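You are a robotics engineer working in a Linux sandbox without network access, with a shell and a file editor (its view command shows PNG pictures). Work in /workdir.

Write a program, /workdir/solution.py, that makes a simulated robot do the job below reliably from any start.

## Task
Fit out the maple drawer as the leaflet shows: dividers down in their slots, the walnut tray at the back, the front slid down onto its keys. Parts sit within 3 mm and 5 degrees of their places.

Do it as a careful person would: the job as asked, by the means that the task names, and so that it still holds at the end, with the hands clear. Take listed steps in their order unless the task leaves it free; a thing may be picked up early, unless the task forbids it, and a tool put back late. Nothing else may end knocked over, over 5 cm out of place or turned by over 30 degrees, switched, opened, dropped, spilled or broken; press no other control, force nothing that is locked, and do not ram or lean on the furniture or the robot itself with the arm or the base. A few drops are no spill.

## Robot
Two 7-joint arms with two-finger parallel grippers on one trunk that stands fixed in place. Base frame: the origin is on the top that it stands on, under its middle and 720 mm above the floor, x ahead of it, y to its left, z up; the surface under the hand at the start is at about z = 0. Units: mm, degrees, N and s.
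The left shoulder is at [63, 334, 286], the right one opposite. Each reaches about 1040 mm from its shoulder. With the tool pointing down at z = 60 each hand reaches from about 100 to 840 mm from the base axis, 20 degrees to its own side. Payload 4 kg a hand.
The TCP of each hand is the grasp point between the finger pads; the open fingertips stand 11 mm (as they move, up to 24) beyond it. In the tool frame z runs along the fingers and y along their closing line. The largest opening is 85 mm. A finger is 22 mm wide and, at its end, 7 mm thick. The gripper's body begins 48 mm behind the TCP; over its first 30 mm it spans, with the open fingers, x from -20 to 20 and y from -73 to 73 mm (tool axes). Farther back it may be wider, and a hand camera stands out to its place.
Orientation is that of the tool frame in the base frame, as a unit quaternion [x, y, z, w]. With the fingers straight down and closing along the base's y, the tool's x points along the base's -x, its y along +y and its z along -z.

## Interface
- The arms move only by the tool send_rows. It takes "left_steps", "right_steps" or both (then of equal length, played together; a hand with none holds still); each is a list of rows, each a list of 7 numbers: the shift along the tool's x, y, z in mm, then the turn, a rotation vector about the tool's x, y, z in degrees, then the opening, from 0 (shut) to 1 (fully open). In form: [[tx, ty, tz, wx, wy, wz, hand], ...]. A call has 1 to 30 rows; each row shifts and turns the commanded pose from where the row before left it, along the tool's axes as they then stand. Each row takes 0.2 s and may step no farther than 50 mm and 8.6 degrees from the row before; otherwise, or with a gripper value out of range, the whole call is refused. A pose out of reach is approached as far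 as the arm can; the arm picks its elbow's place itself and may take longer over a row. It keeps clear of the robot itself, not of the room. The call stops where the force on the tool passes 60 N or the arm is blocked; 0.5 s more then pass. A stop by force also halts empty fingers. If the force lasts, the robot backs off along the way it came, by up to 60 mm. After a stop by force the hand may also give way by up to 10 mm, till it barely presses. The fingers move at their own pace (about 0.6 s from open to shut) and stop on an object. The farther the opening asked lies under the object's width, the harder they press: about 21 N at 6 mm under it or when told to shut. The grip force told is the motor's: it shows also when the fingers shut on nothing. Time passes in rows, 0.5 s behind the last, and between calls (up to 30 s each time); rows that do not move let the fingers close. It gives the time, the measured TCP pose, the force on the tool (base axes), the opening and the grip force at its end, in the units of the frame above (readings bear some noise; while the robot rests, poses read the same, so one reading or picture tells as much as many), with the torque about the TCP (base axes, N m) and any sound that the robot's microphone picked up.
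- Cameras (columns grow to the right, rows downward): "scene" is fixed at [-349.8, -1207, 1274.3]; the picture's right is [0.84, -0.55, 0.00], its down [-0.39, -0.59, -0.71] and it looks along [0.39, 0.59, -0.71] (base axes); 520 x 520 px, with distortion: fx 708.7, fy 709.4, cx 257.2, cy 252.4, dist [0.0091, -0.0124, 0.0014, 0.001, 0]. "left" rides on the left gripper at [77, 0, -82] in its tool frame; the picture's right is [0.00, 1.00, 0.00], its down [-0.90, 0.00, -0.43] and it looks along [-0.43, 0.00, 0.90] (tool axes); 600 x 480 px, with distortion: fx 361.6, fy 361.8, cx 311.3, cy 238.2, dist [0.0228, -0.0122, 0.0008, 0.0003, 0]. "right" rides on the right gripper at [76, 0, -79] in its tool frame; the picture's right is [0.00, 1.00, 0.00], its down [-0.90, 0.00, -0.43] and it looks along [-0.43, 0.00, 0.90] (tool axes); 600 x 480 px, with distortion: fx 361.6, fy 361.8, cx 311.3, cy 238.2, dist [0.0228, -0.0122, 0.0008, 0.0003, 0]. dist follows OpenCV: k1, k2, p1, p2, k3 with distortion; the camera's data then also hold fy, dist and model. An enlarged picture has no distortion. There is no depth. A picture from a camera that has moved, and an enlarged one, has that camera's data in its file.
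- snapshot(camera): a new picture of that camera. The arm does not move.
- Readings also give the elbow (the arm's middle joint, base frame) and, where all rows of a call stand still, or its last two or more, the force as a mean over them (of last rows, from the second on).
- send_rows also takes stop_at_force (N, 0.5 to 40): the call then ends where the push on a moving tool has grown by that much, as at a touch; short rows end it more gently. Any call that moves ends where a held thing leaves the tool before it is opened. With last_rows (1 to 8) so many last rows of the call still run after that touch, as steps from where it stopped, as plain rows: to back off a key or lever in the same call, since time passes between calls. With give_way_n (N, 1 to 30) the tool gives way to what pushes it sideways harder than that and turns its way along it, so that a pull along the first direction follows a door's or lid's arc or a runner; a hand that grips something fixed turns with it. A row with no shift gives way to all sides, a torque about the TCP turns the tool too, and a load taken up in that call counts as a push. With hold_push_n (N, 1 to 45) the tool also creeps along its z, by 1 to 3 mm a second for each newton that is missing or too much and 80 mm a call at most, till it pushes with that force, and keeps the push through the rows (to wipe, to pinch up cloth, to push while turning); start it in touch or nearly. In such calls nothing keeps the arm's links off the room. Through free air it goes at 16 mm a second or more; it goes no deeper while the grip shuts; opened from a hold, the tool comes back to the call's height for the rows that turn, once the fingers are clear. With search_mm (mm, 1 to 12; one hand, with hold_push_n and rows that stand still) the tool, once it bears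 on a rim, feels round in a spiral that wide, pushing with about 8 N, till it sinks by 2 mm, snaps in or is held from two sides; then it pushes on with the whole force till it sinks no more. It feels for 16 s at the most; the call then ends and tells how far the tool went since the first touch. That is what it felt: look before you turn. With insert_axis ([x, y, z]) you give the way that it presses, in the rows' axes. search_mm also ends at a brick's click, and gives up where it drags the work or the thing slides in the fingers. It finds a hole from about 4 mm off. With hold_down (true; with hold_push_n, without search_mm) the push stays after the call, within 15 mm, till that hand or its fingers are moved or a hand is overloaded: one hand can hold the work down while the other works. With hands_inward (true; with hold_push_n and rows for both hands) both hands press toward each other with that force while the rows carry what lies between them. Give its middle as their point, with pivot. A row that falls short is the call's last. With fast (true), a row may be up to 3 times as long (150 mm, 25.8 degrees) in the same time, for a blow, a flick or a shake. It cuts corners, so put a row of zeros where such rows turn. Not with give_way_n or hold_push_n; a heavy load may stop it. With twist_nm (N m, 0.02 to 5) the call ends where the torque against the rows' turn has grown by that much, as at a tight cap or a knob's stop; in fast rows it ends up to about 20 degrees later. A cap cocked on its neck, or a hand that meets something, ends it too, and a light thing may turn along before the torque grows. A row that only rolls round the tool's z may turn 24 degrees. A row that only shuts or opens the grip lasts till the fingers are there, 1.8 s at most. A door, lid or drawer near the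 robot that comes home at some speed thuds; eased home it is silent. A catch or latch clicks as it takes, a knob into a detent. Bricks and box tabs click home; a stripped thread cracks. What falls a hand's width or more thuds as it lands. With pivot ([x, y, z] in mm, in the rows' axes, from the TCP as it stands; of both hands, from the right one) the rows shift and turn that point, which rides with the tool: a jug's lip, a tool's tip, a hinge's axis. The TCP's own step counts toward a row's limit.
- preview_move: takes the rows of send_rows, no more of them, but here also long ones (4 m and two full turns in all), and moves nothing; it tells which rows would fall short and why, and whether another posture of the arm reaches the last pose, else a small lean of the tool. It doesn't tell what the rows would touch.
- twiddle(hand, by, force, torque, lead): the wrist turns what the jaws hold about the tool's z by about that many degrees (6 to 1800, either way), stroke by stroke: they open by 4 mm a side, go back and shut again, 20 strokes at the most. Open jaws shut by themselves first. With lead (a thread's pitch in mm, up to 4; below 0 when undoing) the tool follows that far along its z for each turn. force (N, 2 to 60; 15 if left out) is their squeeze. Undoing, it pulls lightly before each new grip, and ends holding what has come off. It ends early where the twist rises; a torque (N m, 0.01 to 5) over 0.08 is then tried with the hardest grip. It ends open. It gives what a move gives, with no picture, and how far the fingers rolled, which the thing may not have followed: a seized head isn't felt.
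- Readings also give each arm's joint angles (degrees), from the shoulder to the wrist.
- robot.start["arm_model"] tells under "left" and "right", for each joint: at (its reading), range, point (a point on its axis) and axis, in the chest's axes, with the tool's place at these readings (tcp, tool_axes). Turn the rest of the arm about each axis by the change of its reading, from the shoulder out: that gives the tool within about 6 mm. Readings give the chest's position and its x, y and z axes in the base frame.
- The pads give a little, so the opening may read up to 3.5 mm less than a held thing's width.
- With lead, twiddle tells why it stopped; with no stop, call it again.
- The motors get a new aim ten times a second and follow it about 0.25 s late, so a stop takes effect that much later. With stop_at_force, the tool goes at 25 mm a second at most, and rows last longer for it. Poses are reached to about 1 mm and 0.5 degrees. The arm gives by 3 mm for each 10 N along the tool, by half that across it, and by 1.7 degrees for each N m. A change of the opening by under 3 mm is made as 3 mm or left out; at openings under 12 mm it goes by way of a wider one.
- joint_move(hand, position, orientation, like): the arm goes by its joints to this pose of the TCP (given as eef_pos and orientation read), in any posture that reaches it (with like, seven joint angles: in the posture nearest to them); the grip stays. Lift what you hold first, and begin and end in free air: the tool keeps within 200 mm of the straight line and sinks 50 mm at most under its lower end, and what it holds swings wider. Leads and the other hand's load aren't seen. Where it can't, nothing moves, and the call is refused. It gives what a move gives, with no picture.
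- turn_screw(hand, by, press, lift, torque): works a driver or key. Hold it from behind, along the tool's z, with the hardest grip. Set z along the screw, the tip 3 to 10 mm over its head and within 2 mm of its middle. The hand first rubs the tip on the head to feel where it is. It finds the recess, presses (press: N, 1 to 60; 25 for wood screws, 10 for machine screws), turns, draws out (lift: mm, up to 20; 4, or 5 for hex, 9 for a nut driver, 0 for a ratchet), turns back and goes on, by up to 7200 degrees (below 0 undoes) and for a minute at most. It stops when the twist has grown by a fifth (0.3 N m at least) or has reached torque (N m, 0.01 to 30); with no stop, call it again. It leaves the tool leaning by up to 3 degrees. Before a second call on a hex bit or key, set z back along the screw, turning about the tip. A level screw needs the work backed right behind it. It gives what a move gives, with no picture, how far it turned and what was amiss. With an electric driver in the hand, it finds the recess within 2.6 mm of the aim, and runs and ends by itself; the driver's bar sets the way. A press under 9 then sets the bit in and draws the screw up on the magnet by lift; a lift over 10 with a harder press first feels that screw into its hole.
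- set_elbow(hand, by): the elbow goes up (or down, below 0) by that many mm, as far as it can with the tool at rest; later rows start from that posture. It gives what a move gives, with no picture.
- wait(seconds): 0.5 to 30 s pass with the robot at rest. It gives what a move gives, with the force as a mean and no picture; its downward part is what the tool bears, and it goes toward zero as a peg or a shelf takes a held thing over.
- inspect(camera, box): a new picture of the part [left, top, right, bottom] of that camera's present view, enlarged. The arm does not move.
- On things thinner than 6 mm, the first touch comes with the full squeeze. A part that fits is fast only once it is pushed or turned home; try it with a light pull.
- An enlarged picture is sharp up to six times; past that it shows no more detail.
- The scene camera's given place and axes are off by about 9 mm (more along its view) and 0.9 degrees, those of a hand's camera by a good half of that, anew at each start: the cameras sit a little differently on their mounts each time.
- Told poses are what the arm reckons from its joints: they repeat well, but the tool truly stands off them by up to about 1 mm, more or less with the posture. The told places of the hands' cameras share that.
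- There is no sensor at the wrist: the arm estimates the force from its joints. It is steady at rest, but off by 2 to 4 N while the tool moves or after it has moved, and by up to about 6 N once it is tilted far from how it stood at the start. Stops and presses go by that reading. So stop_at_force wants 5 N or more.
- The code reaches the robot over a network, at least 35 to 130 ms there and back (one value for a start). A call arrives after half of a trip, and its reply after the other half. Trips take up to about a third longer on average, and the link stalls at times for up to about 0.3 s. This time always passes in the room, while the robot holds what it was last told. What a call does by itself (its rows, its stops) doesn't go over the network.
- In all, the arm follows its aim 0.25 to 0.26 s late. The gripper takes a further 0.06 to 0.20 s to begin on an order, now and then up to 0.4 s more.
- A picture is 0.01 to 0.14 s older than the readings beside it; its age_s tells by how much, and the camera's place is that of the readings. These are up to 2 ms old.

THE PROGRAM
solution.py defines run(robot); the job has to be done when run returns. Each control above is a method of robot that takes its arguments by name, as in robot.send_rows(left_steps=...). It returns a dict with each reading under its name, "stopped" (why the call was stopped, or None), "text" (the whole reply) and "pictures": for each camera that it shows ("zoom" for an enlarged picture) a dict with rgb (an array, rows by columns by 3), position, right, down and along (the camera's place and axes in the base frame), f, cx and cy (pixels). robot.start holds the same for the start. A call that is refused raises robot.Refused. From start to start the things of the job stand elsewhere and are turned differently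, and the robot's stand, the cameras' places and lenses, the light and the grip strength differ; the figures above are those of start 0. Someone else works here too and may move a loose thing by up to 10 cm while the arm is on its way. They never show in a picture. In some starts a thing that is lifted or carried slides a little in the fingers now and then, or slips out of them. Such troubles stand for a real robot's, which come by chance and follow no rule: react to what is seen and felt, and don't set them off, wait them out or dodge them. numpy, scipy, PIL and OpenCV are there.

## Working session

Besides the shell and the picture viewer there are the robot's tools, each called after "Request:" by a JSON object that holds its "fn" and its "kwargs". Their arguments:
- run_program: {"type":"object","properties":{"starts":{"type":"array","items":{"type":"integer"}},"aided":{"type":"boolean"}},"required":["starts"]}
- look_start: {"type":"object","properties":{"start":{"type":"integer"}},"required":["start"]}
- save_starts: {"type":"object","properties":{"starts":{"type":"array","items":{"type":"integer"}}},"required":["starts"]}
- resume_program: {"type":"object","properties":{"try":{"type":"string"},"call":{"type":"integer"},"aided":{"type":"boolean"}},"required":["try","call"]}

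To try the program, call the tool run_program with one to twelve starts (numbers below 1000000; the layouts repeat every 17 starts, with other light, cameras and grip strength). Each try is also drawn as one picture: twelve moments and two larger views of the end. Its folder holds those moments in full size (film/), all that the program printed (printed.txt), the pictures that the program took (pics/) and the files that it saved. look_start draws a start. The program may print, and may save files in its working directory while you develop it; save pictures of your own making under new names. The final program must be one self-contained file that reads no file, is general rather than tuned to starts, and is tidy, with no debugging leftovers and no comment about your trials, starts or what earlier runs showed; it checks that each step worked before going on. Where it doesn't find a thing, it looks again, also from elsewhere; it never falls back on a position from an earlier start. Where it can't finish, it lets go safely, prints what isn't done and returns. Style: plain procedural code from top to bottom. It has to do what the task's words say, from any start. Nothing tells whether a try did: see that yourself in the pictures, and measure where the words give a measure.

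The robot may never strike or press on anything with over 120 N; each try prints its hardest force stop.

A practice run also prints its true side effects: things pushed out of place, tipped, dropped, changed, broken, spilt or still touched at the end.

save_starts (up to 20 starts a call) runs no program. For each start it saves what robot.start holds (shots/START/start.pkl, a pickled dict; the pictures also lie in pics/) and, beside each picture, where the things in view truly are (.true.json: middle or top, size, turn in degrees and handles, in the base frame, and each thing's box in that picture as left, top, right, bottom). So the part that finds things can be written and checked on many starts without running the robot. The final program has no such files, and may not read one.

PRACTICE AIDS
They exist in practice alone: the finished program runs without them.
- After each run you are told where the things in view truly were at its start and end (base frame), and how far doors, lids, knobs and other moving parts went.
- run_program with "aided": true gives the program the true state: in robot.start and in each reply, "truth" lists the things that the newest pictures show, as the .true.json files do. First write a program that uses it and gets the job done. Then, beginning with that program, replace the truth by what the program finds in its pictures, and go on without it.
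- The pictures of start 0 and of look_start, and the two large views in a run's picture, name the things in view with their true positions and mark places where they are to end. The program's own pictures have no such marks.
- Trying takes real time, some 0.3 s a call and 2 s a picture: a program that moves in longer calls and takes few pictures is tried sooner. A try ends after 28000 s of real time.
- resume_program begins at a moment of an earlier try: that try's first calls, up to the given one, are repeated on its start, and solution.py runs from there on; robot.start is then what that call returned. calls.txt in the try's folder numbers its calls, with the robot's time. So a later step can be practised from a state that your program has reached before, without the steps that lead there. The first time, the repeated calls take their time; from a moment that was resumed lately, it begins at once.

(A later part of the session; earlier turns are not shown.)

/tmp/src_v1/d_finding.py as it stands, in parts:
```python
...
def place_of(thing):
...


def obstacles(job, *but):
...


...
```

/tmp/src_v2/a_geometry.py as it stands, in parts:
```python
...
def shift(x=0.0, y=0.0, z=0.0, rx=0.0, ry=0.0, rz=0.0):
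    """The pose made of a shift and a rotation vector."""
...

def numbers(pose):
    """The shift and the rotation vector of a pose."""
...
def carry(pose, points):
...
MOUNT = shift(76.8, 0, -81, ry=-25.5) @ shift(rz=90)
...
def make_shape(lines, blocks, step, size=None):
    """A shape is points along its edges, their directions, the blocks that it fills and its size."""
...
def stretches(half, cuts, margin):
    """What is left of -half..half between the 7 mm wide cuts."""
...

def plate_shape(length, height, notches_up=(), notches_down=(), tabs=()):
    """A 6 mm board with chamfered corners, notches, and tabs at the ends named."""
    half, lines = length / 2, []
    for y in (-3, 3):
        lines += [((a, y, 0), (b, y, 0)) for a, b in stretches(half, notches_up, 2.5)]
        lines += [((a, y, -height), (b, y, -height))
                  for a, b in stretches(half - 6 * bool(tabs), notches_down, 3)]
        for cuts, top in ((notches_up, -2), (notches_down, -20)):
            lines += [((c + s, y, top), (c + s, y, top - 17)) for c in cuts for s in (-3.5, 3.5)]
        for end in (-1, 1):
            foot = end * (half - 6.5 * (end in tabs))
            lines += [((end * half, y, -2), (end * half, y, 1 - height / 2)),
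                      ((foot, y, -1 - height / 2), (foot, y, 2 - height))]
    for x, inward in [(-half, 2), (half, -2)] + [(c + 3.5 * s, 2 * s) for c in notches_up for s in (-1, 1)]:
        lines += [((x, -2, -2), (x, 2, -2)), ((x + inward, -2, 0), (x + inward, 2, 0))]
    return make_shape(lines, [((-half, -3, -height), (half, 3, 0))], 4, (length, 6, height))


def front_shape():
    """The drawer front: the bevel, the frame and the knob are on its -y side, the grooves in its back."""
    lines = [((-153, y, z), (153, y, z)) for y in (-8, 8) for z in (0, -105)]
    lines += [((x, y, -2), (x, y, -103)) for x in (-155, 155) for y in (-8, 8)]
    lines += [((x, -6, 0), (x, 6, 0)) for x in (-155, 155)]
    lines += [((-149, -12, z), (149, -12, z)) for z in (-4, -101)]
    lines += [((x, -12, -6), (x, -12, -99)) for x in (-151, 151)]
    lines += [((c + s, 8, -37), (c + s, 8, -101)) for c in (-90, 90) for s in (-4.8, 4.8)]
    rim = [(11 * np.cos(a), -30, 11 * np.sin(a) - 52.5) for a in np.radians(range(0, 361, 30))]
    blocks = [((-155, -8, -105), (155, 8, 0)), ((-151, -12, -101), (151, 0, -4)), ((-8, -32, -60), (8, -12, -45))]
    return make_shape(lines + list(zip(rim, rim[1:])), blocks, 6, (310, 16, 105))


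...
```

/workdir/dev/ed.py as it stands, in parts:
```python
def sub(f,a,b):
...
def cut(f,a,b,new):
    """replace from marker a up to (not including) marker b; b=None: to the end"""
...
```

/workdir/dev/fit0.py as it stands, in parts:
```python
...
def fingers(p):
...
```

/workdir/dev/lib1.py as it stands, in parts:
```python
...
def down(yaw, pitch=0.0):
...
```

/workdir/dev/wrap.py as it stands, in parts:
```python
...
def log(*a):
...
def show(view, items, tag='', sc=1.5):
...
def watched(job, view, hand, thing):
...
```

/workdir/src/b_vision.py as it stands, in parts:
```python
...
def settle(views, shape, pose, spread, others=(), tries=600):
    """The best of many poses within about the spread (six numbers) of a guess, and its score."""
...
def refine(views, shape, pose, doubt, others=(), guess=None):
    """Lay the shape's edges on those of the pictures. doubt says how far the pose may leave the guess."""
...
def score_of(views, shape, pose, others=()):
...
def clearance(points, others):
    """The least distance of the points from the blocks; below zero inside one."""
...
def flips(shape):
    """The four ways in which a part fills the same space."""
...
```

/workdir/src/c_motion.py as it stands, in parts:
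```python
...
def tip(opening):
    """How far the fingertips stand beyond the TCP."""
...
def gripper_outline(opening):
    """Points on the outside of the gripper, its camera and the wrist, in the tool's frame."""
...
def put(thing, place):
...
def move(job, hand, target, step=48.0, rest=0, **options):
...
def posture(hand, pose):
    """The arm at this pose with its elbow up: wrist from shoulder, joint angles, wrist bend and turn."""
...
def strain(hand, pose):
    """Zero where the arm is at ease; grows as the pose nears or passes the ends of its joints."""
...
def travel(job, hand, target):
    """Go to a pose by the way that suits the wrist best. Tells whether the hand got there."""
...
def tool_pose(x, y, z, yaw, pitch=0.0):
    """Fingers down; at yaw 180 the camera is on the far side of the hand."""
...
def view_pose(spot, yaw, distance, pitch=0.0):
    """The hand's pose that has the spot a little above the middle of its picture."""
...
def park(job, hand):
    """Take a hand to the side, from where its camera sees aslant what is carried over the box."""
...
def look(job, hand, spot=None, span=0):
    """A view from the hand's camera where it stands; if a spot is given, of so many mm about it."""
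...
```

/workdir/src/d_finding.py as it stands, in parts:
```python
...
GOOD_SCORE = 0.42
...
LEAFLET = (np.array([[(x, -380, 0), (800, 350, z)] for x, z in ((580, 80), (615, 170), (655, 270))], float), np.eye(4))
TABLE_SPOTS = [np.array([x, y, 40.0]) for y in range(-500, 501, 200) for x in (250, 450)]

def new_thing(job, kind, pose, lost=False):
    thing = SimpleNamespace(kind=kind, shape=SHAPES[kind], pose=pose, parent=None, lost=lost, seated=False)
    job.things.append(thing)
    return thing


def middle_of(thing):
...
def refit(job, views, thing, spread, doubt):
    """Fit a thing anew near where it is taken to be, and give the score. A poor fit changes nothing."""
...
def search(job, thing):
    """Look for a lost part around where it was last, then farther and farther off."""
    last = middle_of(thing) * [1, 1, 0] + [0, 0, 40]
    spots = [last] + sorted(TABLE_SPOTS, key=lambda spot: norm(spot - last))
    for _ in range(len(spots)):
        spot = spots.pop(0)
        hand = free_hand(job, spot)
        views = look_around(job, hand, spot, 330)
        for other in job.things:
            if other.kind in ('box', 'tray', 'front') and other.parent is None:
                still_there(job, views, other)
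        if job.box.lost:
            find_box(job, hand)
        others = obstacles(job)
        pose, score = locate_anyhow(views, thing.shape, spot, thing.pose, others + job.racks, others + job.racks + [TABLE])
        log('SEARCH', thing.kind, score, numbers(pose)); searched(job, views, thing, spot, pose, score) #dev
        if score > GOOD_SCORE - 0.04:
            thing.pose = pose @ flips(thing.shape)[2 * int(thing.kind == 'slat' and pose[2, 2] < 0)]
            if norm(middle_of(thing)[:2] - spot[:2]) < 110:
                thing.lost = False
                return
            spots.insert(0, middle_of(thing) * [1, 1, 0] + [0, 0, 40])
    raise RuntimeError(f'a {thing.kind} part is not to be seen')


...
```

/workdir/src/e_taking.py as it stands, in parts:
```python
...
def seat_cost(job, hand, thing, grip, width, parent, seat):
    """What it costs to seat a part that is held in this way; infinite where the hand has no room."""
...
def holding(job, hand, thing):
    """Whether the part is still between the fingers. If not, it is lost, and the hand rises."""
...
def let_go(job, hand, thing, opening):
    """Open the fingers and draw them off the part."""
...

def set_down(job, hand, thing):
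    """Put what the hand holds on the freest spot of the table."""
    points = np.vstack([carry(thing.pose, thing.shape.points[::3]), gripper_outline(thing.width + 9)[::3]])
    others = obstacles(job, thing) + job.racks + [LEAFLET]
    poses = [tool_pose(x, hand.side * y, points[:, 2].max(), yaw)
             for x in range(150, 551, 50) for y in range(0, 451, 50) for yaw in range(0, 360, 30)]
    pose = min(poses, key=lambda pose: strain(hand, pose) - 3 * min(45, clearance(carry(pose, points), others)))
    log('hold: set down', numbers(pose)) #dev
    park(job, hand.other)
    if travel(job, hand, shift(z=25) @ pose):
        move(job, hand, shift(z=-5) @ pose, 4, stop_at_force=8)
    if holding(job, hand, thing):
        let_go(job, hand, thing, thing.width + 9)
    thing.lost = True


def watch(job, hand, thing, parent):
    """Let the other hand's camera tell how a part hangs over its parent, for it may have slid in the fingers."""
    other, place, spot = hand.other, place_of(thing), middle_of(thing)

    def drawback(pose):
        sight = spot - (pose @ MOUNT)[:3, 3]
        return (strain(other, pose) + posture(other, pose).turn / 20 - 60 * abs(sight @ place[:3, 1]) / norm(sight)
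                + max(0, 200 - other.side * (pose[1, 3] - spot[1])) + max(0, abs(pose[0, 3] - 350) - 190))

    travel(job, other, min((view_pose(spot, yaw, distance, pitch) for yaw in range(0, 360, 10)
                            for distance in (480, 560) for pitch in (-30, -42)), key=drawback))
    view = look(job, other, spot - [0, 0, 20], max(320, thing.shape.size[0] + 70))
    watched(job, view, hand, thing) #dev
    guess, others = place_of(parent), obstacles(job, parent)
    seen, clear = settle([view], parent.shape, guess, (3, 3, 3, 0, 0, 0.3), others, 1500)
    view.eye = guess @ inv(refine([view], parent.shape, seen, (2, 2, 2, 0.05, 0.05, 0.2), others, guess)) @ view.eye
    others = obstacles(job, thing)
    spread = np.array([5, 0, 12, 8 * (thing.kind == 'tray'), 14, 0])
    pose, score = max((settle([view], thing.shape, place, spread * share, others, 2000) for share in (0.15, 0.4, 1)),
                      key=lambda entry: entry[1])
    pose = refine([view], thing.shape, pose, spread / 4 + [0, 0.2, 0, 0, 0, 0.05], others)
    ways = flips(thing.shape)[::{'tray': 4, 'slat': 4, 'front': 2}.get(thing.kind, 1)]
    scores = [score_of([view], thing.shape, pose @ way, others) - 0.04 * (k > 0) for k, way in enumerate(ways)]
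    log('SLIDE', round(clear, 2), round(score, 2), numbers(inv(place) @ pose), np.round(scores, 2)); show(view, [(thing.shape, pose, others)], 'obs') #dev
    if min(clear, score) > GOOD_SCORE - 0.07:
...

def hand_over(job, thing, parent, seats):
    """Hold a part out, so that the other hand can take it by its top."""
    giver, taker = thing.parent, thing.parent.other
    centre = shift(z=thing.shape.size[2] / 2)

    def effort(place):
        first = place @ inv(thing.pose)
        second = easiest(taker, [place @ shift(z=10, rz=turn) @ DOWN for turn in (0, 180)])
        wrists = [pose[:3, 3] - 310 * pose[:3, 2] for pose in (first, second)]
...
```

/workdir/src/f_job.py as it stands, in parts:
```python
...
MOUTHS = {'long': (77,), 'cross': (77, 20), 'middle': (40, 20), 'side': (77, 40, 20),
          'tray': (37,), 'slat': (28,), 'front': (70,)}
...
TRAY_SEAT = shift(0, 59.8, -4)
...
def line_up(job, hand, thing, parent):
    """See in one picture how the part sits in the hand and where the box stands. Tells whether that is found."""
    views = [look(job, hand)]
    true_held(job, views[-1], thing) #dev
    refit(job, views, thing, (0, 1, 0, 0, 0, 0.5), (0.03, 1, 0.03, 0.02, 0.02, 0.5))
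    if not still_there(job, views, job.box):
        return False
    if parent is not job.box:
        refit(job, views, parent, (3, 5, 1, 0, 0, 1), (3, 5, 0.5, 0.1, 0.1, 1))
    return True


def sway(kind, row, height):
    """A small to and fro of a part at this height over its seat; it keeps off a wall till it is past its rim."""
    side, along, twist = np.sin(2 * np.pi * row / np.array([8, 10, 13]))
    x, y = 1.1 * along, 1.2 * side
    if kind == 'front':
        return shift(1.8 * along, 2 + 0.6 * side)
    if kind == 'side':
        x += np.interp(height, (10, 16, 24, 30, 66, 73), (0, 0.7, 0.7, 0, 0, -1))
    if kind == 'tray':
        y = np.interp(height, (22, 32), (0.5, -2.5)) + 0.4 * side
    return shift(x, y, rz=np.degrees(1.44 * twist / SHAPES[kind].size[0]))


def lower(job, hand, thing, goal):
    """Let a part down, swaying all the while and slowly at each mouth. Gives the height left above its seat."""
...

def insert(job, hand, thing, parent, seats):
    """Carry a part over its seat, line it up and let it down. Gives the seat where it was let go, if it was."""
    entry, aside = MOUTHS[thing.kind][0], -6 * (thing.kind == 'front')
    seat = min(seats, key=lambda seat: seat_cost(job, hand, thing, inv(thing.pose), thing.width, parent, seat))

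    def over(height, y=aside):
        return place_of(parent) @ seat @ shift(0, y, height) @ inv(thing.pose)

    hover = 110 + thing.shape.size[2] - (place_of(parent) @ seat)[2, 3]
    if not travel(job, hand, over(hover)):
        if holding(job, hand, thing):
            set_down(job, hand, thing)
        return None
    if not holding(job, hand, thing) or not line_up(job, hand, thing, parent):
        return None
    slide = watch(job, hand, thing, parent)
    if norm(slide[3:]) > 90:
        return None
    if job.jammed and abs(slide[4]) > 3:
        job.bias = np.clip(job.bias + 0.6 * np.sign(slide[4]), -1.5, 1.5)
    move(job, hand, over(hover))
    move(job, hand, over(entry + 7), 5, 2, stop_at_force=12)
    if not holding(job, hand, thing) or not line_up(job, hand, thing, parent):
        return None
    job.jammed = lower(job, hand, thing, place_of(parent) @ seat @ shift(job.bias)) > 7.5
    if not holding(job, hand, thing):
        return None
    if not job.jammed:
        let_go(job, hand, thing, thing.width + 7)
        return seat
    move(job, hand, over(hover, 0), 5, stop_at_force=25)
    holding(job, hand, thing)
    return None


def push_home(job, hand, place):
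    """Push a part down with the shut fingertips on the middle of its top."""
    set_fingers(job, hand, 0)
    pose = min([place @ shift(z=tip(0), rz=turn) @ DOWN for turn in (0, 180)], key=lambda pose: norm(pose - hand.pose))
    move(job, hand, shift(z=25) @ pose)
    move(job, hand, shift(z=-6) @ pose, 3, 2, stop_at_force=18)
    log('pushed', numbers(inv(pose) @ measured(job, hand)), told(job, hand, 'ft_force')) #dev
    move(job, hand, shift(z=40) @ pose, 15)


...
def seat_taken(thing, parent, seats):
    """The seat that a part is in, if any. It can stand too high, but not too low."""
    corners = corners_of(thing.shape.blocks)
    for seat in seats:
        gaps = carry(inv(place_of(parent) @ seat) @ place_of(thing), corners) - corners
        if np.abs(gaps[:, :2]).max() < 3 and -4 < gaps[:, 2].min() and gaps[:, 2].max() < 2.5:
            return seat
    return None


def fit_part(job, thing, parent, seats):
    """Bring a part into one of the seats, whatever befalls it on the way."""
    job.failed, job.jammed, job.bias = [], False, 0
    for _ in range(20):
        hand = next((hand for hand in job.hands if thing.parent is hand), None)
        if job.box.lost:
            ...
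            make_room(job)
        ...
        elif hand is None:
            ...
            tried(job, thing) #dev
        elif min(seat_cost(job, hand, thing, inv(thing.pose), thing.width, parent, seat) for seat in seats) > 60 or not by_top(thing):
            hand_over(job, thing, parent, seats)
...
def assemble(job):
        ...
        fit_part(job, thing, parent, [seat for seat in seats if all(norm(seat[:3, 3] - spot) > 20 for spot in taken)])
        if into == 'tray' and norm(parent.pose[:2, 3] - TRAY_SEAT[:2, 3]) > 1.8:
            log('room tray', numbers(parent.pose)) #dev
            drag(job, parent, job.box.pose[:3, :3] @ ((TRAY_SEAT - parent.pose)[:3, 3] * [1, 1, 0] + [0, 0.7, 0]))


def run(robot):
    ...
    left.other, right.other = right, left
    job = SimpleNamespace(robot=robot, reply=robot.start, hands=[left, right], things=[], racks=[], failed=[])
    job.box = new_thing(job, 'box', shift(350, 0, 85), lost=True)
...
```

```bash
cd /workdir; cat > /tmp/e2.py <<'E'
exec(open('dev/ed.py').read())
cut('a_geometry.py','def plate_shape','def front_shape','''def plate_shape(length, height, notches_up=(), notches_down=(), tabs=()):
    """A 6 mm board with chamfered corners, notches, and tabs at the ends named."""
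    half, lines = length / 2, []
    feet = [end * (half - 6.5 * (end in tabs)) for end in (-1, 1)]
    for y in (-3, 3):
        lines += [((a, y, 0), (b, y, 0)) for a, b in stretches(half, notches_up, 2.5)]
        lines += [((a, y, -height), (b, y, -height))
                  for a, b in stretches(half - 6 * bool(tabs), notches_down, 3)]
        for cuts, top in ((notches_up, -2), (notches_down, -20)):
            lines += [((c + s, y, top), (c + s, y, top - 17)) for c in cuts for s in (-3.5, 3.5)]
        for x, foot in zip((-half, half), feet):
            lines += [((x, y, -2), (x, y, 1 - height / 2)), ((foot, y, -1 - height / 2), (foot, y, 2 - height))]
        lines += [((end * (half - 6), y, -20), (end * (half - 2), y, -20)) for end in tabs]
    for x, inward in [(-half, 2), (half, -2)] + [(c + 3.5 * s, 2 * s) for c in notches_up for s in (-1, 1)]:
        lines += [((x, -2, -2), (x, 2, -2)), ((x + inward, -2, 0), (x + inward, 2, 0))]
    blocks = [((feet[0], -3, -height), (feet[1], 3, 0))] + [((-half, -3, -20), (half, 3, 0))] * bool(tabs)
    return make_shape(lines, blocks, 3 if tabs else 4, (length, 6, height))


''')
cut('e_taking.py','def set_down','def hand_over','''def set_down(job, hand, thing):
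    """Put what the hand holds on the freest spot of the table, to be looked for and taken anew."""
    points = np.vstack([carry(thing.pose, thing.shape.points[::3]), gripper_outline(thing.width + 9)[::3]])
    others = obstacles(job, thing) + job.racks + [LEAFLET, TRUNK]
    poses = [tool_pose(x, y, points[:, 2].max(), yaw)
             for x in range(150, 551, 50) for y in range(-450, 451, 50) for yaw in range(0, 360, 30)]
    pose = min(poses, key=lambda pose: strain(hand, pose) - 3 * min(50, clearance(carry(pose, points), others)))
    log('hold: set down', numbers(pose)) #dev
    park(job, hand.other)
    if travel(job, hand, shift(z=25) @ pose):
        move(job, hand, shift(z=-5) @ pose, 4, stop_at_force=8)
    if holding(job, hand, thing):
        let_go(job, hand, thing, thing.width + 9)
    thing.lost, job.jams, job.bias = True, 0, 0


def side_views(job, hand, thing, parent):
    """Two views of a part that the other hand holds, each set right by the looks of the parent under it."""
    place, spot = place_of(thing), middle_of(thing) - [0, 0, 20]
    guess, others = place_of(parent), obstacles(job, parent)
    poses = [view_pose(spot, yaw, distance, pitch) for yaw in range(0, 360, 10) for distance in (480, 560) for pitch in (-30, -42)]
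    sights = np.array([spot - (pose @ MOUNT)[:3, 3] for pose in poses]) * [1, 1, 0]
    sights /= norm(sights, axis=1, keepdims=True)
    costs = [strain(hand, pose) + posture(hand, pose).turn / 20 + max(0, 200 - hand.side * (pose[1, 3] - spot[1]))
             + max(0, abs(pose[0, 3] - 350) - 190) for pose in poses] - 50 * np.abs(sights @ place[:3, 1])
    views = []
    for _ in range(2):
        best = costs.argmin()
        costs += 100 * np.maximum(0, sights @ sights[best] - 0.6)
        travel(job, hand, poses[best])
        view = look(job, hand, spot, max(320, thing.shape.size[0] + 70))
        watched(job, view, hand.other, thing) #dev
        seen, score = settle([view], parent.shape, guess, (3, 3, 3, 0, 0, 0.3), others, 1500)
        seen = refine([view], parent.shape, seen, (2, 2, 2, 0.05, 0.05, 0.2), others, guess)
        log('anchor', round(score, 2), (seen - guess)[:3, 3], sights[best] @ place[:3, :3]) #dev
        view.eye = guess @ inv(seen) @ view.eye
        if score > GOOD_SCORE - 0.07:
            views.append(view)
    return views


def watch(job, hand, thing, parent):
    """See how a part hangs over its parent, for it may have slid in the fingers. Tells whether it was found."""
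    views, others = side_views(job, hand.other, thing, parent), obstacles(job, thing)
    place, pads = place_of(thing), hand.pose @ shift(z=tip(thing.width) - 10)
    spread = np.array([5, 1, 12, 6 * (thing.kind == 'tray'), 8, 0.3])
    starts = [(place, 0.15), (place, 0.4)] + [(pads @ shift(ry=turn) @ inv(pads) @ place, 1)
                                              for turn in (range(-60, 61, 12) if job.jams else (0, -12, 12))]
    pose, score = max((settle(views, thing.shape, start, spread * share, others, 1500) for start, share in starts),
                      key=lambda entry: entry[1])
    if score < GOOD_SCORE - 0.07:
        return False
    pose = refine(views, thing.shape, pose, np.maximum(spread / 4, [0, 1, 0, 0, 0, 0.2]), others)
    ways = flips(thing.shape)[::{'tray': 4, 'slat': 4, 'front': 2}.get(thing.kind, 1)]
    scores = [score_of(views, thing.shape, pose @ way, others) for way in ways]
    log('SLIDE', round(score, 2), numbers(inv(place) @ pose), np.round(scores, 2)); [show(view, [(thing.shape, pose, others)], 'obs') for view in views] #dev
    if thing.tumbled and max(scores) > scores[0] + 0.03:
        pose = pose @ ways[np.argmax(scores)]
    put(thing, pose)
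    return True


''')
sub('d_finding.py','lost=lost, seated=False)','lost=lost, seated=False, tumbled=False)')
sub('d_finding.py','''            thing.pose = pose @ flips''','''            thing.tumbled |= pose[2, 2] < 0.97
            thing.pose = pose @ flips''')
sub('d_finding.py','TABLE_SPOTS =','TRUNK = (np.array([[(-200, -170, 0), (130, 170, 400)]], float), np.eye(4))\nTABLE_SPOTS =')
sub('f_job.py','''    refit(job, views, thing, (0, 1, 0, 0, 0, 0.5), (0.03, 1, 0.03, 0.02, 0.02, 0.5))
''','''    if thing.width == 6:
        refit(job, views, thing, (0, 1, 0, 0, 0, 0.5), (0.03, 1, 0.03, 0.02, 0.02, 0.5))
''')
sub('f_job.py','return shift(1.8 * along, 2 + 0.6 * side)','return shift(1.8 * along, 1.3 + 0.6 * side)')
cut('f_job.py','def insert','def push_home','''def insert(job, hand, thing, parent, seats):
    """Carry a part over its seat, line it up and let it down. Gives the seat where it was let go, if it was."""
    entry, aside = MOUTHS[thing.kind][0], -6 * (thing.kind == 'front')
    seat = min(seats, key=lambda seat: seat_cost(job, hand, thing, inv(thing.pose), thing.width, parent, seat))

    def over(height, y=aside):
        return place_of(parent) @ seat @ shift(0, y, height) @ inv(thing.pose)

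    hover = 110 + thing.shape.size[2] - (place_of(parent) @ seat)[2, 3]
    if not travel(job, hand, over(hover)):
        job.jams += 2
    if not holding(job, hand, thing) or job.reply['stopped'] or not line_up(job, hand, thing, parent):
        return None
    before = thing.pose
    if not watch(job, hand, thing, parent) and job.jams:
        job.jams += 2
        return None
    slide = numbers(inv(before) @ thing.pose)
    if norm(slide[3:]) > 30:
        return None
    if job.jams and abs(slide[4]) > 3:
        job.bias = np.clip(job.bias + 0.6 * np.sign(slide[4]), -1.5, 1.5)
    goal = place_of(parent) @ seat
    move(job, hand, over(hover))
    move(job, hand, over(entry + 7), 5, 2, stop_at_force=12)
    if not holding(job, hand, thing) or not line_up(job, hand, thing, parent):
        return None
    moved = numbers(inv(goal) @ place_of(parent) @ seat)
    log('moved', moved) #dev
    across = moved * [0, 1, 0, 0, 0, 1] * (thing.width == 6)
    if norm(moved[:3]) < 5 and lower(job, hand, thing, goal @ shift(*across) @ shift(job.bias)) < 7.5:
        if not holding(job, hand, thing):
            return None
        let_go(job, hand, thing, thing.width + 7)
        return seat
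    job.jams += 1
    if holding(job, hand, thing):
        move(job, hand, shift(z=hover - (inv(goal) @ place_of(thing))[2, 3]) @ hand.pose, 5, stop_at_force=25)
        holding(job, hand, thing)
    return None


''')
sub('f_job.py','job.failed, job.jammed, job.bias = [], False, 0','job.failed, job.jams, job.bias = [], 0, 0')
sub('f_job.py','''        elif min(seat_cost''','''        elif job.jams > 3:
            set_down(job, hand, thing)
        elif min(seat_cost''')
sub('f_job.py','and -4 < gaps[:, 2].min() and gaps[:, 2].max() < 2.5:','and -4 < gaps[:, 2].mean() < 2.2 and gaps[:, 2].max() < 3.5:')
sub('f_job.py',"norm(parent.pose[:2, 3] - TRAY_SEAT[:2, 3]) > 1.8","parent.pose[1, 3] < TRAY_SEAT[1, 3] - 1.5")
sub('f_job.py',"job.box.pose[:3, :3] @ ((TRAY_SEAT - parent.pose)[:3, 3] * [1, 1, 0] + [0, 0.7, 0])","job.box.pose[:3, 1] * (TRAY_SEAT[1, 3] + 0.7 - parent.pose[1, 3])")
sub('f_job.py',"racks=[], failed=[])","racks=[], failed=[], jams=0, bias=0)")
E
python3 /tmp/e2.py && python3 dev/build.py
```

```text
1482 lines
```

```bash
cd /workdir; ls; wc -l src/*.py solution.py; ls runs | tail -20
```

```text
dev
pics
runs
shots
solution.py
src
start0
   168 src/a_geometry.py
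   286 src/b_vision.py
   243 src/c_motion.py
   185 src/d_finding.py
   238 src/e_taking.py
   273 src/f_job.py
  1482 solution.py
  2875 total
013_start4
014_start22
014_start4
015_start4
016_start0
016_start1
016_start2
016_start3
016_start5
016_start6
017_start0
017_start7
017_start8
017_start9
018_start10
018_start11
018_start12
018_start13
018_start14
018_start15
```

```bash
cd /workdir; cat src/a_geometry.py src/b_vision.py
```

```text
"""Fit out the maple drawer: dividers, tray, slats and front. Units: mm, degrees, N.

Poses are 4 x 4 matrices in the base frame. Every part has its origin in the middle
of its top and its x along its length; the keys of the box are on its -y side.
"""
from itertools import product
from types import SimpleNamespace

import cv2
import numpy as np
from numpy.linalg import inv, norm
from scipy import fft
from scipy.optimize import least_squares
from scipy.spatial.transform import Rotation


# ---------------------------------------------------------------- poses

def frame(turn, place):
    pose = np.eye(4)
    pose[:3, :3] = turn
    pose[:3, 3] = place
    return pose


def shift(x=0.0, y=0.0, z=0.0, rx=0.0, ry=0.0, rz=0.0):
    """The pose made of a shift and a rotation vector."""
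    return frame(Rotation.from_rotvec([rx, ry, rz], degrees=True).as_matrix(), [x, y, z])


def numbers(pose):
    """The shift and the rotation vector of a pose."""
    return np.r_[pose[:3, 3], Rotation.from_matrix(pose[:3, :3]).as_rotvec(degrees=True)]


def carry(pose, points):
    return np.asarray(points, float) @ pose[:3, :3].T + pose[:3, 3]


def wrap(angle):
    return (angle + 180) % 360 - 180


def yaw_of(pose):
    return np.degrees(np.arctan2(-pose[0, 1], pose[1, 1]))


def level(pose, z=None):
    """The same place and heading, without any tilt."""
    return shift(pose[0, 3], pose[1, 3], pose[2, 3] if z is None else z, rz=yaw_of(pose))


HALF_TURN = shift(rz=180)
DOWN = shift(ry=180)
MOUNT = shift(76.8, 0, -81, ry=-25.5) @ shift(rz=90)


# ---------------------------------------------------------------- the parts of the kit

def make_shape(lines, blocks, step, size=None):
    """A shape is points along its edges, their directions, the blocks that it fills and its size."""
    points, ways = [], []
    for start, end in np.array(lines, float):
        count = max(2, round(norm(end - start) / step))
        points.append(start + np.outer((np.arange(count) + 0.5) / count, end - start))
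        ways.append(np.tile((end - start) / norm(end - start), (count, 1)))
    return SimpleNamespace(points=np.vstack(points), ways=np.vstack(ways), blocks=np.array(blocks, float),
                           size=np.array(size, float))


def corners_of(blocks):
    return np.array([corner for block in blocks for corner in product(*np.transpose(block))], float)


def block_shape(blocks, step):
    """The twelve edges of each block."""
    lines = [(corners[a], corners[a + bit]) for corners in corners_of(blocks).reshape(-1, 8, 3)
             for bit in (1, 2, 4) for a in range(8) if not a & bit]
    return make_shape(lines, blocks, step)


def stretches(half, cuts, margin):
    """What is left of -half..half between the 7 mm wide cuts."""
    ends = [-half + margin] + [c + s * (3.5 + margin) for c in cuts for s in (-1, 1)] + [half - margin]
    return list(zip(ends[::2], ends[1::2]))


def tub_shape(length, width, height, wall, floor, slots_x, slots_y):
    """An open box with upright slots in its walls."""
    lines, blocks = [], []
    for along, across, slots, order in ((length / 2, width / 2, slots_x, [0, 1, 2]),
                                        (width / 2, length / 2, slots_y, [1, 0, 2])):
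        for side in (-1, 1):
            outer, inner, low = side * across, side * (across - wall), floor - height
            found = [((2 - along, outer, z), (along - 2, outer, z)) for z in (0, -height)]
            for a, b in stretches(along - wall, slots, 1.5):
                found += [((a, inner, z), (b, inner, z)) for z in (0, low)]
            for edge in [c + s for c in slots for s in (-3.5, 3.5)]:
                found.append(((edge, inner, -2), (edge, inner, low + 3)))
            lines += [np.array(line)[:, order] for line in found]
            blocks.append(np.sort(np.array([(-along, inner, -height), (along, outer, 0)])[:, order], 0))
    blocks.append(((-length / 2, -width / 2, -height), (length / 2, width / 2, floor - height)))
    return make_shape(lines, blocks, 6, (length, width, height))


def plate_shape(length, height, notches_up=(), notches_down=(), tabs=()):
    """A 6 mm board with chamfered corners, notches, and tabs at the ends named."""
    half, lines = length / 2, []
    feet = [end * (half - 6.5 * (end in tabs)) for end in (-1, 1)]
    for y in (-3, 3):
        lines += [((a, y, 0), (b, y, 0)) for a, b in stretches(half, notches_up, 2.5)]
        lines += [((a, y, -height), (b, y, -height))
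                  for a, b in stretches(half - 6 * bool(tabs), notches_down, 3)]
        for cuts, top in ((notches_up, -2), (notches_down, -20)):
            lines += [((c + s, y, top), (c + s, y, top - 17)) for c in cuts for s in (-3.5, 3.5)]
        for x, foot in zip((-half, half), feet):
            lines += [((x, y, -2), (x, y, 1 - height / 2)), ((foot, y, -1 - height / 2), (foot, y, 2 - height))]
        lines += [((end * (half - 6), y, -20), (end * (half - 2), y, -20)) for end in tabs]
    for x, inward in [(-half, 2), (half, -2)] + [(c + 3.5 * s, 2 * s) for c in notches_up for s in (-1, 1)]:
        lines += [((x, -2, -2), (x, 2, -2)), ((x + inward, -2, 0), (x + inward, 2, 0))]
    blocks = [((feet[0], -3, -height), (feet[1], 3, 0))] + [((-half, -3, -20), (half, 3, 0))] * bool(tabs)
    return make_shape(lines, blocks, 3 if tabs else 4, (length, 6, height))


def front_shape():
    """The drawer front: the bevel, the frame and the knob are on its -y side, the grooves in its back."""
    lines = [((-153, y, z), (153, y, z)) for y in (-8, 8) for z in (0, -105)]
    lines += [((x, y, -2), (x, y, -103)) for x in (-155, 155) for y in (-8, 8)]
    lines += [((x, -6, 0), (x, 6, 0)) for x in (-155, 155)]
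    lines += [((-149, -12, z), (149, -12, z)) for z in (-4, -101)]
    lines += [((x, -12, -6), (x, -12, -99)) for x in (-151, 151)]
    lines += [((c + s, 8, -37), (c + s, 8, -101)) for c in (-90, 90) for s in (-4.8, 4.8)]
    rim = [(11 * np.cos(a), -30, 11 * np.sin(a) - 52.5) for a in np.radians(range(0, 361, 30))]
    blocks = [((-155, -8, -105), (155, 8, 0)), ((-151, -12, -101), (151, 0, -4)), ((-8, -32, -60), (8, -12, -45))]
    return make_shape(lines + list(zip(rim, rim[1:])), blocks, 6, (310, 16, 105))


def group_shape(members):
    """Several shapes as one; members are (shape, pose) without any turn."""
    return SimpleNamespace(points=np.vstack([s.points + p[:3, 3] for s, p in members]),
                           ways=np.vstack([s.ways for s, p in members]),
                           blocks=np.vstack([s.blocks + p[:3, 3] for s, p in members]))


SHAPES = {
    'box': tub_shape(300, 250, 85, 12, 8, (-46, 46), (-40, 12, 64)),
    'tray': tub_shape(273, 104, 33, 8, 5, (-65.8, 0, 65.8), ()),
    'long': plate_shape(233, 40, notches_up=(-70, -40, 12, 64)),
    'cross': plate_shape(283, 40, notches_down=(-46, 46)),
    'middle': plate_shape(98, 40, tabs=(-1, 1)),
    'side': plate_shape(98, 40, tabs=(-1,)),
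    'slat': plate_shape(95, 28),
    'front': front_shape(),
}


def rack(kinds, pitch, half_width, half_length, more=()):
    """What a rack holds and the blocks that it fills, about the middle of the dividers' tops."""
    slots = pitch * (np.arange(len(kinds)) - (len(kinds) - 1) / 2)
    rails = [((x, a, -40), (x + 12, b, -26)) for x in (-half_width, half_width - 12)
             for a, b in stretches(half_length, slots, 0)]
    base = ((-half_width, -half_length, -46), (half_width, half_length, -40))
    return SimpleNamespace(members=[(kind, shift(0, y, SHAPES[kind].size[2] - 40)) for kind, y in zip(kinds, slots)],
                           blocks=np.array([base, *rails, *more], float))


STAND = [((-68, 117, -46), (68, 158, -40))] + [((x, y, -40), (x + 12, y + 9, -24)) for x in (-68, 56) for y in (117, 149)]
RACKS = [rack(['long', 'cross'] * 2, 45, 65, 90, STAND), rack(['side', 'middle', 'side'] + ['slat'] * 3, 43, 25, 129)]


# ---------------------------------------------------------------- seeing

def make_view(picture):
    """A picture without distortion, with the told pose of the hand that took it."""
    lens = np.array([[picture['f'], 0, picture['cx']],
                     [0, picture.get('fy', picture['f']), picture['cy']], [0, 0, 1]])
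    image = np.sqrt(picture['rgb'].astype(np.float32) + 8)
    if picture.get('dist') is not None:
        maps = cv2.initUndistortRectifyMap(lens, np.array(picture['dist'], float), None, lens,
                                           image.shape[1::-1], cv2.CV_32FC1)
        image = cv2.remap(image, *maps, cv2.INTER_CUBIC, borderMode=cv2.BORDER_REPLICATE)
    axes = Rotation.from_matrix(np.stack([picture[k] for k in ('right', 'down', 'along')], 1))
    eye = frame(axes.as_matrix(), picture['position'])
    return SimpleNamespace(image=image, lens=lens, eye=eye, hand=eye @ inv(MOUNT), blockers=[],
                           field=edge_field(image, 0.8))


def edge_field(image, blur):
    """For each pixel, how clear an edge it lies on, times (cos, sin) of twice its direction."""
    image = cv2.GaussianBlur(image, (0, 0), blur)
    gx, gy = cv2.Sobel(image, cv2.CV_32F, 1, 0), cv2.Sobel(image, cv2.CV_32F, 0, 1)
    field = np.dstack([(gx * gx - gy * gy).sum(2), (2 * gx * gy).sum(2)])
    power = norm(field, axis=2)
    floor = 6 * np.median(power[power > 0]) + 0.5 * cv2.GaussianBlur(power, (0, 0), 2.5)
    return field / (power + floor)[..., None]


def pixels(view, seen):
    """Where points, given in the camera's frame, lie in its picture."""
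    depth = np.maximum(seen[..., 2:], 1)
    return seen[..., :2] / depth * view.lens.diagonal()[:2] + view.lens[:2, 2]


def behind(blocks, eye, points):
    """Which points the blocks hide from the eye; all in the blocks' frame."""
    ray = eye - points
    ray[np.abs(ray) < 1e-9] = 1e-9
    low = (blocks[:, None, 0] + 0.2 - points) / ray
    high = (blocks[:, None, 1] - 0.2 - points) / ray
    enter, leave = np.minimum(low, high).max(2), np.maximum(low, high).min(2)
    return ((leave > np.maximum(enter, 0)) & (enter < 1)).any(0)


def in_sight(view, shape, pose, others):
    """The shape's edge points and directions that the view can show."""
    seen = carry(inv(view.eye) @ pose, shape.points)
    spot = pixels(view, seen)
    good = (seen[:, 2] > 20) & (spot > 6).all(1) & (spot < np.array(view.image.shape[1::-1]) - 7).all(1)
    for blocks, place in [(shape.blocks, pose)] + view.blockers + list(others):
        good &= ~behind(blocks, (inv(place) @ view.eye)[:3, 3], carry(inv(place) @ pose, shape.points))
    slant = norm(np.cross(seen, shape.ways @ (inv(view.eye) @ pose)[:3, :3].T), axis=1) / norm(seen, axis=1)
    good &= slant > 0.2
    return shape.points[good], shape.ways[good]


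def projected(view, poses, points, ways):
    """Pixels of edge points for each of several poses, and the edges' unit normals there."""
    poses = (inv(view.eye) @ poses).astype(np.float32)
    turns = poses[:, :3, :3].transpose(0, 2, 1)
    seen = points.astype(np.float32) @ turns + poses[:, None, :3, 3]
    way = ways.astype(np.float32) @ turns
    run = way[..., :2] * seen[..., 2:] - seen[..., :2] * way[..., 2:]
    run /= np.sqrt((run * run).sum(2, keepdims=True)) + 1e-6
    return pixels(view, seen), run[..., ::-1] * np.float32([-1, 1])


def agreement(sights, poses):
    """For each pose, how well the edge points in sight lie on edges of the pictures (up to 1)."""
    total, count = np.zeros(len(poses)), 0
    for view, points, ways in sights:
        if len(points):
            spot, normal = projected(view, poses, points, ways)
            field = cv2.remap(view.field, spot.astype(np.float32), None, cv2.INTER_LINEAR)
            nx, ny = normal[..., 0], normal[..., 1]
            total += (field[..., 0] * (nx * nx - ny * ny) + field[..., 1] * 2 * nx * ny).sum(1)
            count += len(points)
    return total / (count + 5)


def settle(views, shape, pose, spread, others=(), tries=600):
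    """The best of many poses within about the spread (six numbers) of a guess, and its score."""
    chance = np.random.default_rng(0)
    best, width, score = np.zeros((1, 6)), np.array(spread, float), 0.0
    for _ in range(5):
        sights = [(view, *in_sight(view, shape, pose @ shift(*best[0]), others)) for view in views]
        thin = 1 + sum(len(sight[1]) for sight in sights) // 400
        sights = [(view, points[::thin], ways[::thin]) for view, points, ways in sights]
        steps = np.vstack([best, best[chance.integers(len(best), size=tries)]
                           + chance.uniform(-1, 1, (tries, 6)) * width])
        poses = np.tile(np.eye(4), (len(steps), 1, 1))
        poses[:, :3, :3] = Rotation.from_rotvec(steps[:, 3:], degrees=True).as_matrix()
        poses[:, :3, 3] = steps[:, :3]
        scores = agreement(sights, pose @ poses)
        best, score = steps[np.argsort(-scores)[:8]], scores.max()
        width *= 0.45
        tries = max(200, tries // 2)
    return pose @ shift(*best[0]), score


def nearest_edges(view, spot, normal, reach):
    """How far along each normal the clearest edge within reach lies, and whether there is one."""
    steps = np.arange(-reach - 1.5, reach + 1.6, 0.5)
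    line = spot[:, None] + steps[:, None] * normal[:, None]
    along = (normal[:, ::-1] * [1, -1])[:, None]
    profile = sum(cv2.remap(view.image, (line + k * along).astype(np.float32), None, cv2.INTER_CUBIC)
                  for k in (-2, -1, 0, 1, 2)) / 5
    slope = norm(profile[:, 2:] - profile[:, :-2], axis=2)
    left, middle, right = slope[:, :-2], slope[:, 1:-1], slope[:, 2:]
    steps = steps[2:-2]
    peaks = middle * (middle >= left) * (middle > right) * np.exp(-(steps / reach) ** 2)
    pick = np.arange(len(spot)), peaks.argmax(1)
    bend = np.minimum(left[pick] - 2 * middle[pick] + right[pick], -1e-6)
    return steps[pick[1]] + 0.25 * (left - right)[pick] / bend, peaks[pick] > 0.2


def refine(views, shape, pose, doubt, others=(), guess=None):
    """Lay the shape's edges on those of the pictures. doubt says how far the pose may leave the guess."""
    guess = pose if guess is None else guess
    weight = 1 / np.maximum(doubt, 1e-3) ** 2
    nudges = np.array([np.eye(4)] + [shift(*row) for row in 0.2 * np.eye(6)])
    for reach in (3, 2, 1.5, 1.5):
        slopes, misses = [np.zeros((0, 6))], [np.zeros(0)]
        for view in views:
            points, ways = in_sight(view, shape, pose, others)
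            if len(points):
                spot, normal = projected(view, pose @ nudges, points, ways)
                zoom = max(1.0, view.lens[0, 0] / 700)
                miss, found = nearest_edges(view, spot[0], normal[0], reach * zoom)
                slopes.append(((spot[1:] - spot[0]) * normal[0]).sum(2).T[found] / 0.2 / zoom)
                misses.append(miss[found] / zoom)
        slope, miss = np.vstack(slopes), np.concatenate(misses)
        step, away = np.zeros(6), numbers(inv(guess) @ pose)
        for _ in range(6):
            trust = 1 / (0.4 ** 2 + (miss - slope @ step) ** 2 * (3 / reach) ** 2)
            step = np.linalg.solve((slope.T * trust) @ slope + np.diag(weight),
                                   (slope.T * trust) @ miss - weight * away)
        pose = pose @ shift(*step)
    return pose


def score_of(views, shape, pose, others=()):
    return agreement([(view, *in_sight(view, shape, pose, others)) for view in views], pose[None])[0]


def evidence(views, shape, pose, others):
    """How many edge points speak for a pose, less those that speak against it."""
    sights = [(view, *in_sight(view, shape, pose, others)) for view in views]
    return (agreement(sights, pose[None])[0] - 0.2) * sum(len(sight[1]) for sight in sights)


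def candidates(view, shape, height, count):
    """Level poses at which the outline of the shape's top shows best, anywhere in the picture."""
    cell, size = 2.5, 400
    eye, look = view.eye[:3, 3], view.eye[:3, :3] @ [0, -0.15, 1]
    corner = (eye + look * (height - eye[2]) / look[2])[:2] - cell * size / 2
    plane = np.array([[cell, 0, corner[0]], [0, cell, corner[1]], [0, 0, height], [0, 0, 1]])
    warp = view.lens @ (inv(view.eye) @ plane)[:3]
    flags = cv2.INTER_LINEAR | cv2.WARP_INVERSE_MAP
    flat = cv2.warpPerspective(cv2.GaussianBlur(view.image, (0, 0), 0.6), warp, (size, size), flags=flags)
    keep = cv2.erode(cv2.warpPerspective(view.keep, warp, (size, size), flags=flags), np.ones((3, 3)))
    field = edge_field(flat, 0.7) * (keep & cv2.erode(np.uint8(flat[..., 0] > 0), np.ones((7, 7))))[..., None]
    spectrum = fft.fft2(field[..., 0] + np.complex64(1j) * field[..., 1])
    top = (shape.points[:, 2] > -13) & (shape.ways[:, 2] == 0)
    points = (shape.points[top, 0] + 1j * shape.points[top, 1]) / cell
    normals = -(shape.ways[top, 0] + 1j * shape.ways[top, 1]) ** 2
    best, heading = np.zeros((size, size), np.float32), np.zeros((size, size))
    for yaw in np.arange(0, 180, 1.5):
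        turn = np.exp(1j * np.radians(yaw))
        spots = np.round(points * turn)
        stamp = np.zeros((size, size), np.complex64)
        np.add.at(stamp, (spots.imag.astype(int), spots.real.astype(int)), normals * turn ** 2)
        score = fft.ifft2(spectrum * fft.fft2(stamp).conj()).real
        heading[score > best] = yaw
        best = np.maximum(best, score)
    rows, columns = np.nonzero(best == cv2.dilate(best, np.ones((5, 5))))
    order = np.argsort(-best[rows, columns])[:count]
    return [shift(*(corner + cell * np.array([columns[k], rows[k]])), height, rz=heading[rows[k], columns[k]])
            for k in order]


def clearance(points, others):
    """The least distance of the points from the blocks; below zero inside one."""
    least = 99.0
    for blocks, place in others:
        local = carry(inv(place), points)
        out = np.maximum(blocks[:, None, 0] - local, local - blocks[:, None, 1])
        least = min(least, (norm(np.maximum(out, 0), axis=2) + np.minimum(out.max(2), 0)).min())
    return least


def without_known(view, others):
    """The view with the fingers and the edges of known things wiped out."""
    keep = np.ones(view.image.shape[:2], np.uint8)
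    for blocks, place in others:
        points, _ = in_sight(view, block_shape(blocks, 1.5), place, others)
        keep[tuple(np.round(pixels(view, carry(inv(view.eye) @ place, points))).astype(int).T[::-1])] = 0
    for corners in carry(inv(view.eye) @ view.hand, corners_of(view.blockers[0][0][2:])).reshape(-1, 8, 3):
        cv2.fillConvexPoly(keep, cv2.convexHull(pixels(view, corners).astype(np.int32)), 0)
    keep = cv2.erode(keep, np.ones((3, 3)))
    return SimpleNamespace(**{**vars(view), 'field': view.field * keep[..., None], 'keep': keep})


def locate(view, shape, height, others=(), spread=(5, 5, 1, 0, 0, 1.5), count=10):
    """Look for an upright thing all over a picture, where nothing else stands: its best pose and score."""
    free = [pose for pose in candidates(without_known(view, others), shape, height, 5 * count)
            if clearance(carry(pose, shape.points), others) > -2 and abs(pose[1, 3]) < 700]
    found = [settle([view], shape, pose @ turn, spread, others, 300)
             for pose in free[:count] for turn in (np.eye(4), HALF_TURN)]
    return max(found + [(np.eye(4), 0.0)], key=lambda entry: entry[1])


def edges_in_space(views, spot, count):
    """Straight edges near a spot that the views agree on, as pairs of ends, the best first."""
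    heights, shares = np.arange(0, 150, 2.0), np.linspace(0.05, 0.95, 7, dtype=np.float32)[:, None]
    found = []
    for view in views:
        eye = view.eye[:3, 3]
        for ends in cv2.createLineSegmentDetector().detect(np.uint8(15 * view.image.mean(2)))[0].reshape(-1, 2, 2):
            rays = np.c_[ends, [1, 1]] @ inv(view.lens).T @ view.eye[:3, :3].T
            trace = np.clip(ends[0] + shares * (ends[1] - ends[0]), 0, np.array(view.keep.shape[::-1]) - 1).astype(int)
            if norm(ends[1] - ends[0]) < 18 or rays[:, 2].max() > -0.3 or view.keep[trace[:, 1], trace[:, 0]].mean() < 0.5:
                continue
            places = eye + rays[:, None] * ((heights - eye[2]) / rays[:, 2:])[..., None]
            if norm(places.mean((0, 1))[:2] - spot[:2]) > 240:
                continue
            total = 0
            for other in views:
                if other is not view:
                    first, last = pixels(other, carry(inv(other.eye), places)).astype(np.float32)
                    run = (last - first[:, None]).reshape(-1, 1, 2)
                    field = cv2.remap(other.field, np.repeat(first, len(last), 0)[:, None] + shares * run,
                                      None, cv2.INTER_LINEAR).mean(1)
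                    dx, dy = run[:, 0].T
                    total += (field[:, 0] * (dy * dy - dx * dx) - field[:, 1] * 2 * dx * dy) / (dx * dx + dy * dy + 1)
            low, high = divmod(total.argmax(), len(heights))
            found.append((total.max() * norm(ends[1] - ends[0]) ** 0.3, places[0, low], places[1, high]))
    edges = []
    for _, start, end in sorted(found, key=lambda entry: -entry[0]):
        if len(edges) < count and all(norm(np.cross([start - a, end - a], b - a), axis=1).max() > 1.5 * norm(b - a)
                                      for a, b in edges):
            edges.append((start, end))
    return edges


def flips(shape):
    """The four ways in which a part fills the same space."""
    middle = shift(z=-shape.size[2] / 2)
    return [middle @ turn @ inv(middle) for turn in (np.eye(4), HALF_TURN, DOWN, DOWN @ HALF_TURN)]


def locate_anyhow(views, shape, spot, last, others, solids):
    """Look for a part that may lie in any way, where it was last and along each unknown edge: its pose and score."""
    length, width, height = shape.size
    bare = [without_known(view, others) for view in views]
    hull = block_shape([((-length / 2, -width / 2, -height), (length / 2, width / 2, 0))], length / 11)
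    sights = [(view, hull.points, hull.ways) for view in bare]
    rolls = np.array([shift(rx=roll) @ shift(y=side * width / 2) for roll in range(0, 360, 3) for side in (-1, 1)])
    guesses = []
    for start, end in edges_in_space(bare, spot, 40):
        way = (end - start) / norm(end - start)
        line = frame(Rotation.align_vectors([way], [[1, 0, 0]])[0].as_matrix(), (start + end) / 2)
        play = abs(length - norm(end - start)) / 2
        poses = np.vstack([line @ shift(x) @ rolls for x in np.linspace(-play, play, 3 + min(8, int(play / 4)))])
        scores = agreement(sights, poses)
        for k in np.argsort(-scores)[:12]:
            if clearance(carry(poses[k], hull.points), solids) > -5:
                guesses.append((scores[k], poses[k]))
                break

    def best_of(poses, spread, count):
        poses = [settle(bare, shape, pose, spread, others, 400)[0] for pose in poses]
        poses = [pose for pose in poses if -3.5 < clearance(carry(pose, shape.points), solids) < 6]
        return sorted(poses, key=lambda pose: -evidence(bare, shape, pose, others))[:count]

    poses = [last] + [pose for _, pose in sorted(guesses, key=lambda entry: -entry[0])[:10]]
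    poses = best_of(poses, (8, 2, 2, 4, 1.5, 1.5), 3)
    poses = best_of([pose @ flip for pose in poses for flip in flips(shape)], (5, 4, 2, 20, 0.7, 0.7), 2)
    poses = best_of([pose @ flip for pose in poses for flip in flips(shape)], (3, 1, 1, 3, 0.5, 0.5), 1)
    if not poses:
        return np.eye(4), 0.0
    pose = refine(views, shape, poses[0], (2, 2, 2, 3, 2, 2), others)
    pose = max((pose @ flip for flip in flips(shape)),
               key=lambda pose: score_of(bare, shape, pose, others) + 0.005 * np.sum(pose[:3, :3] * last[:3, :3]))
    return pose, score_of(bare, shape, pose, others)
```

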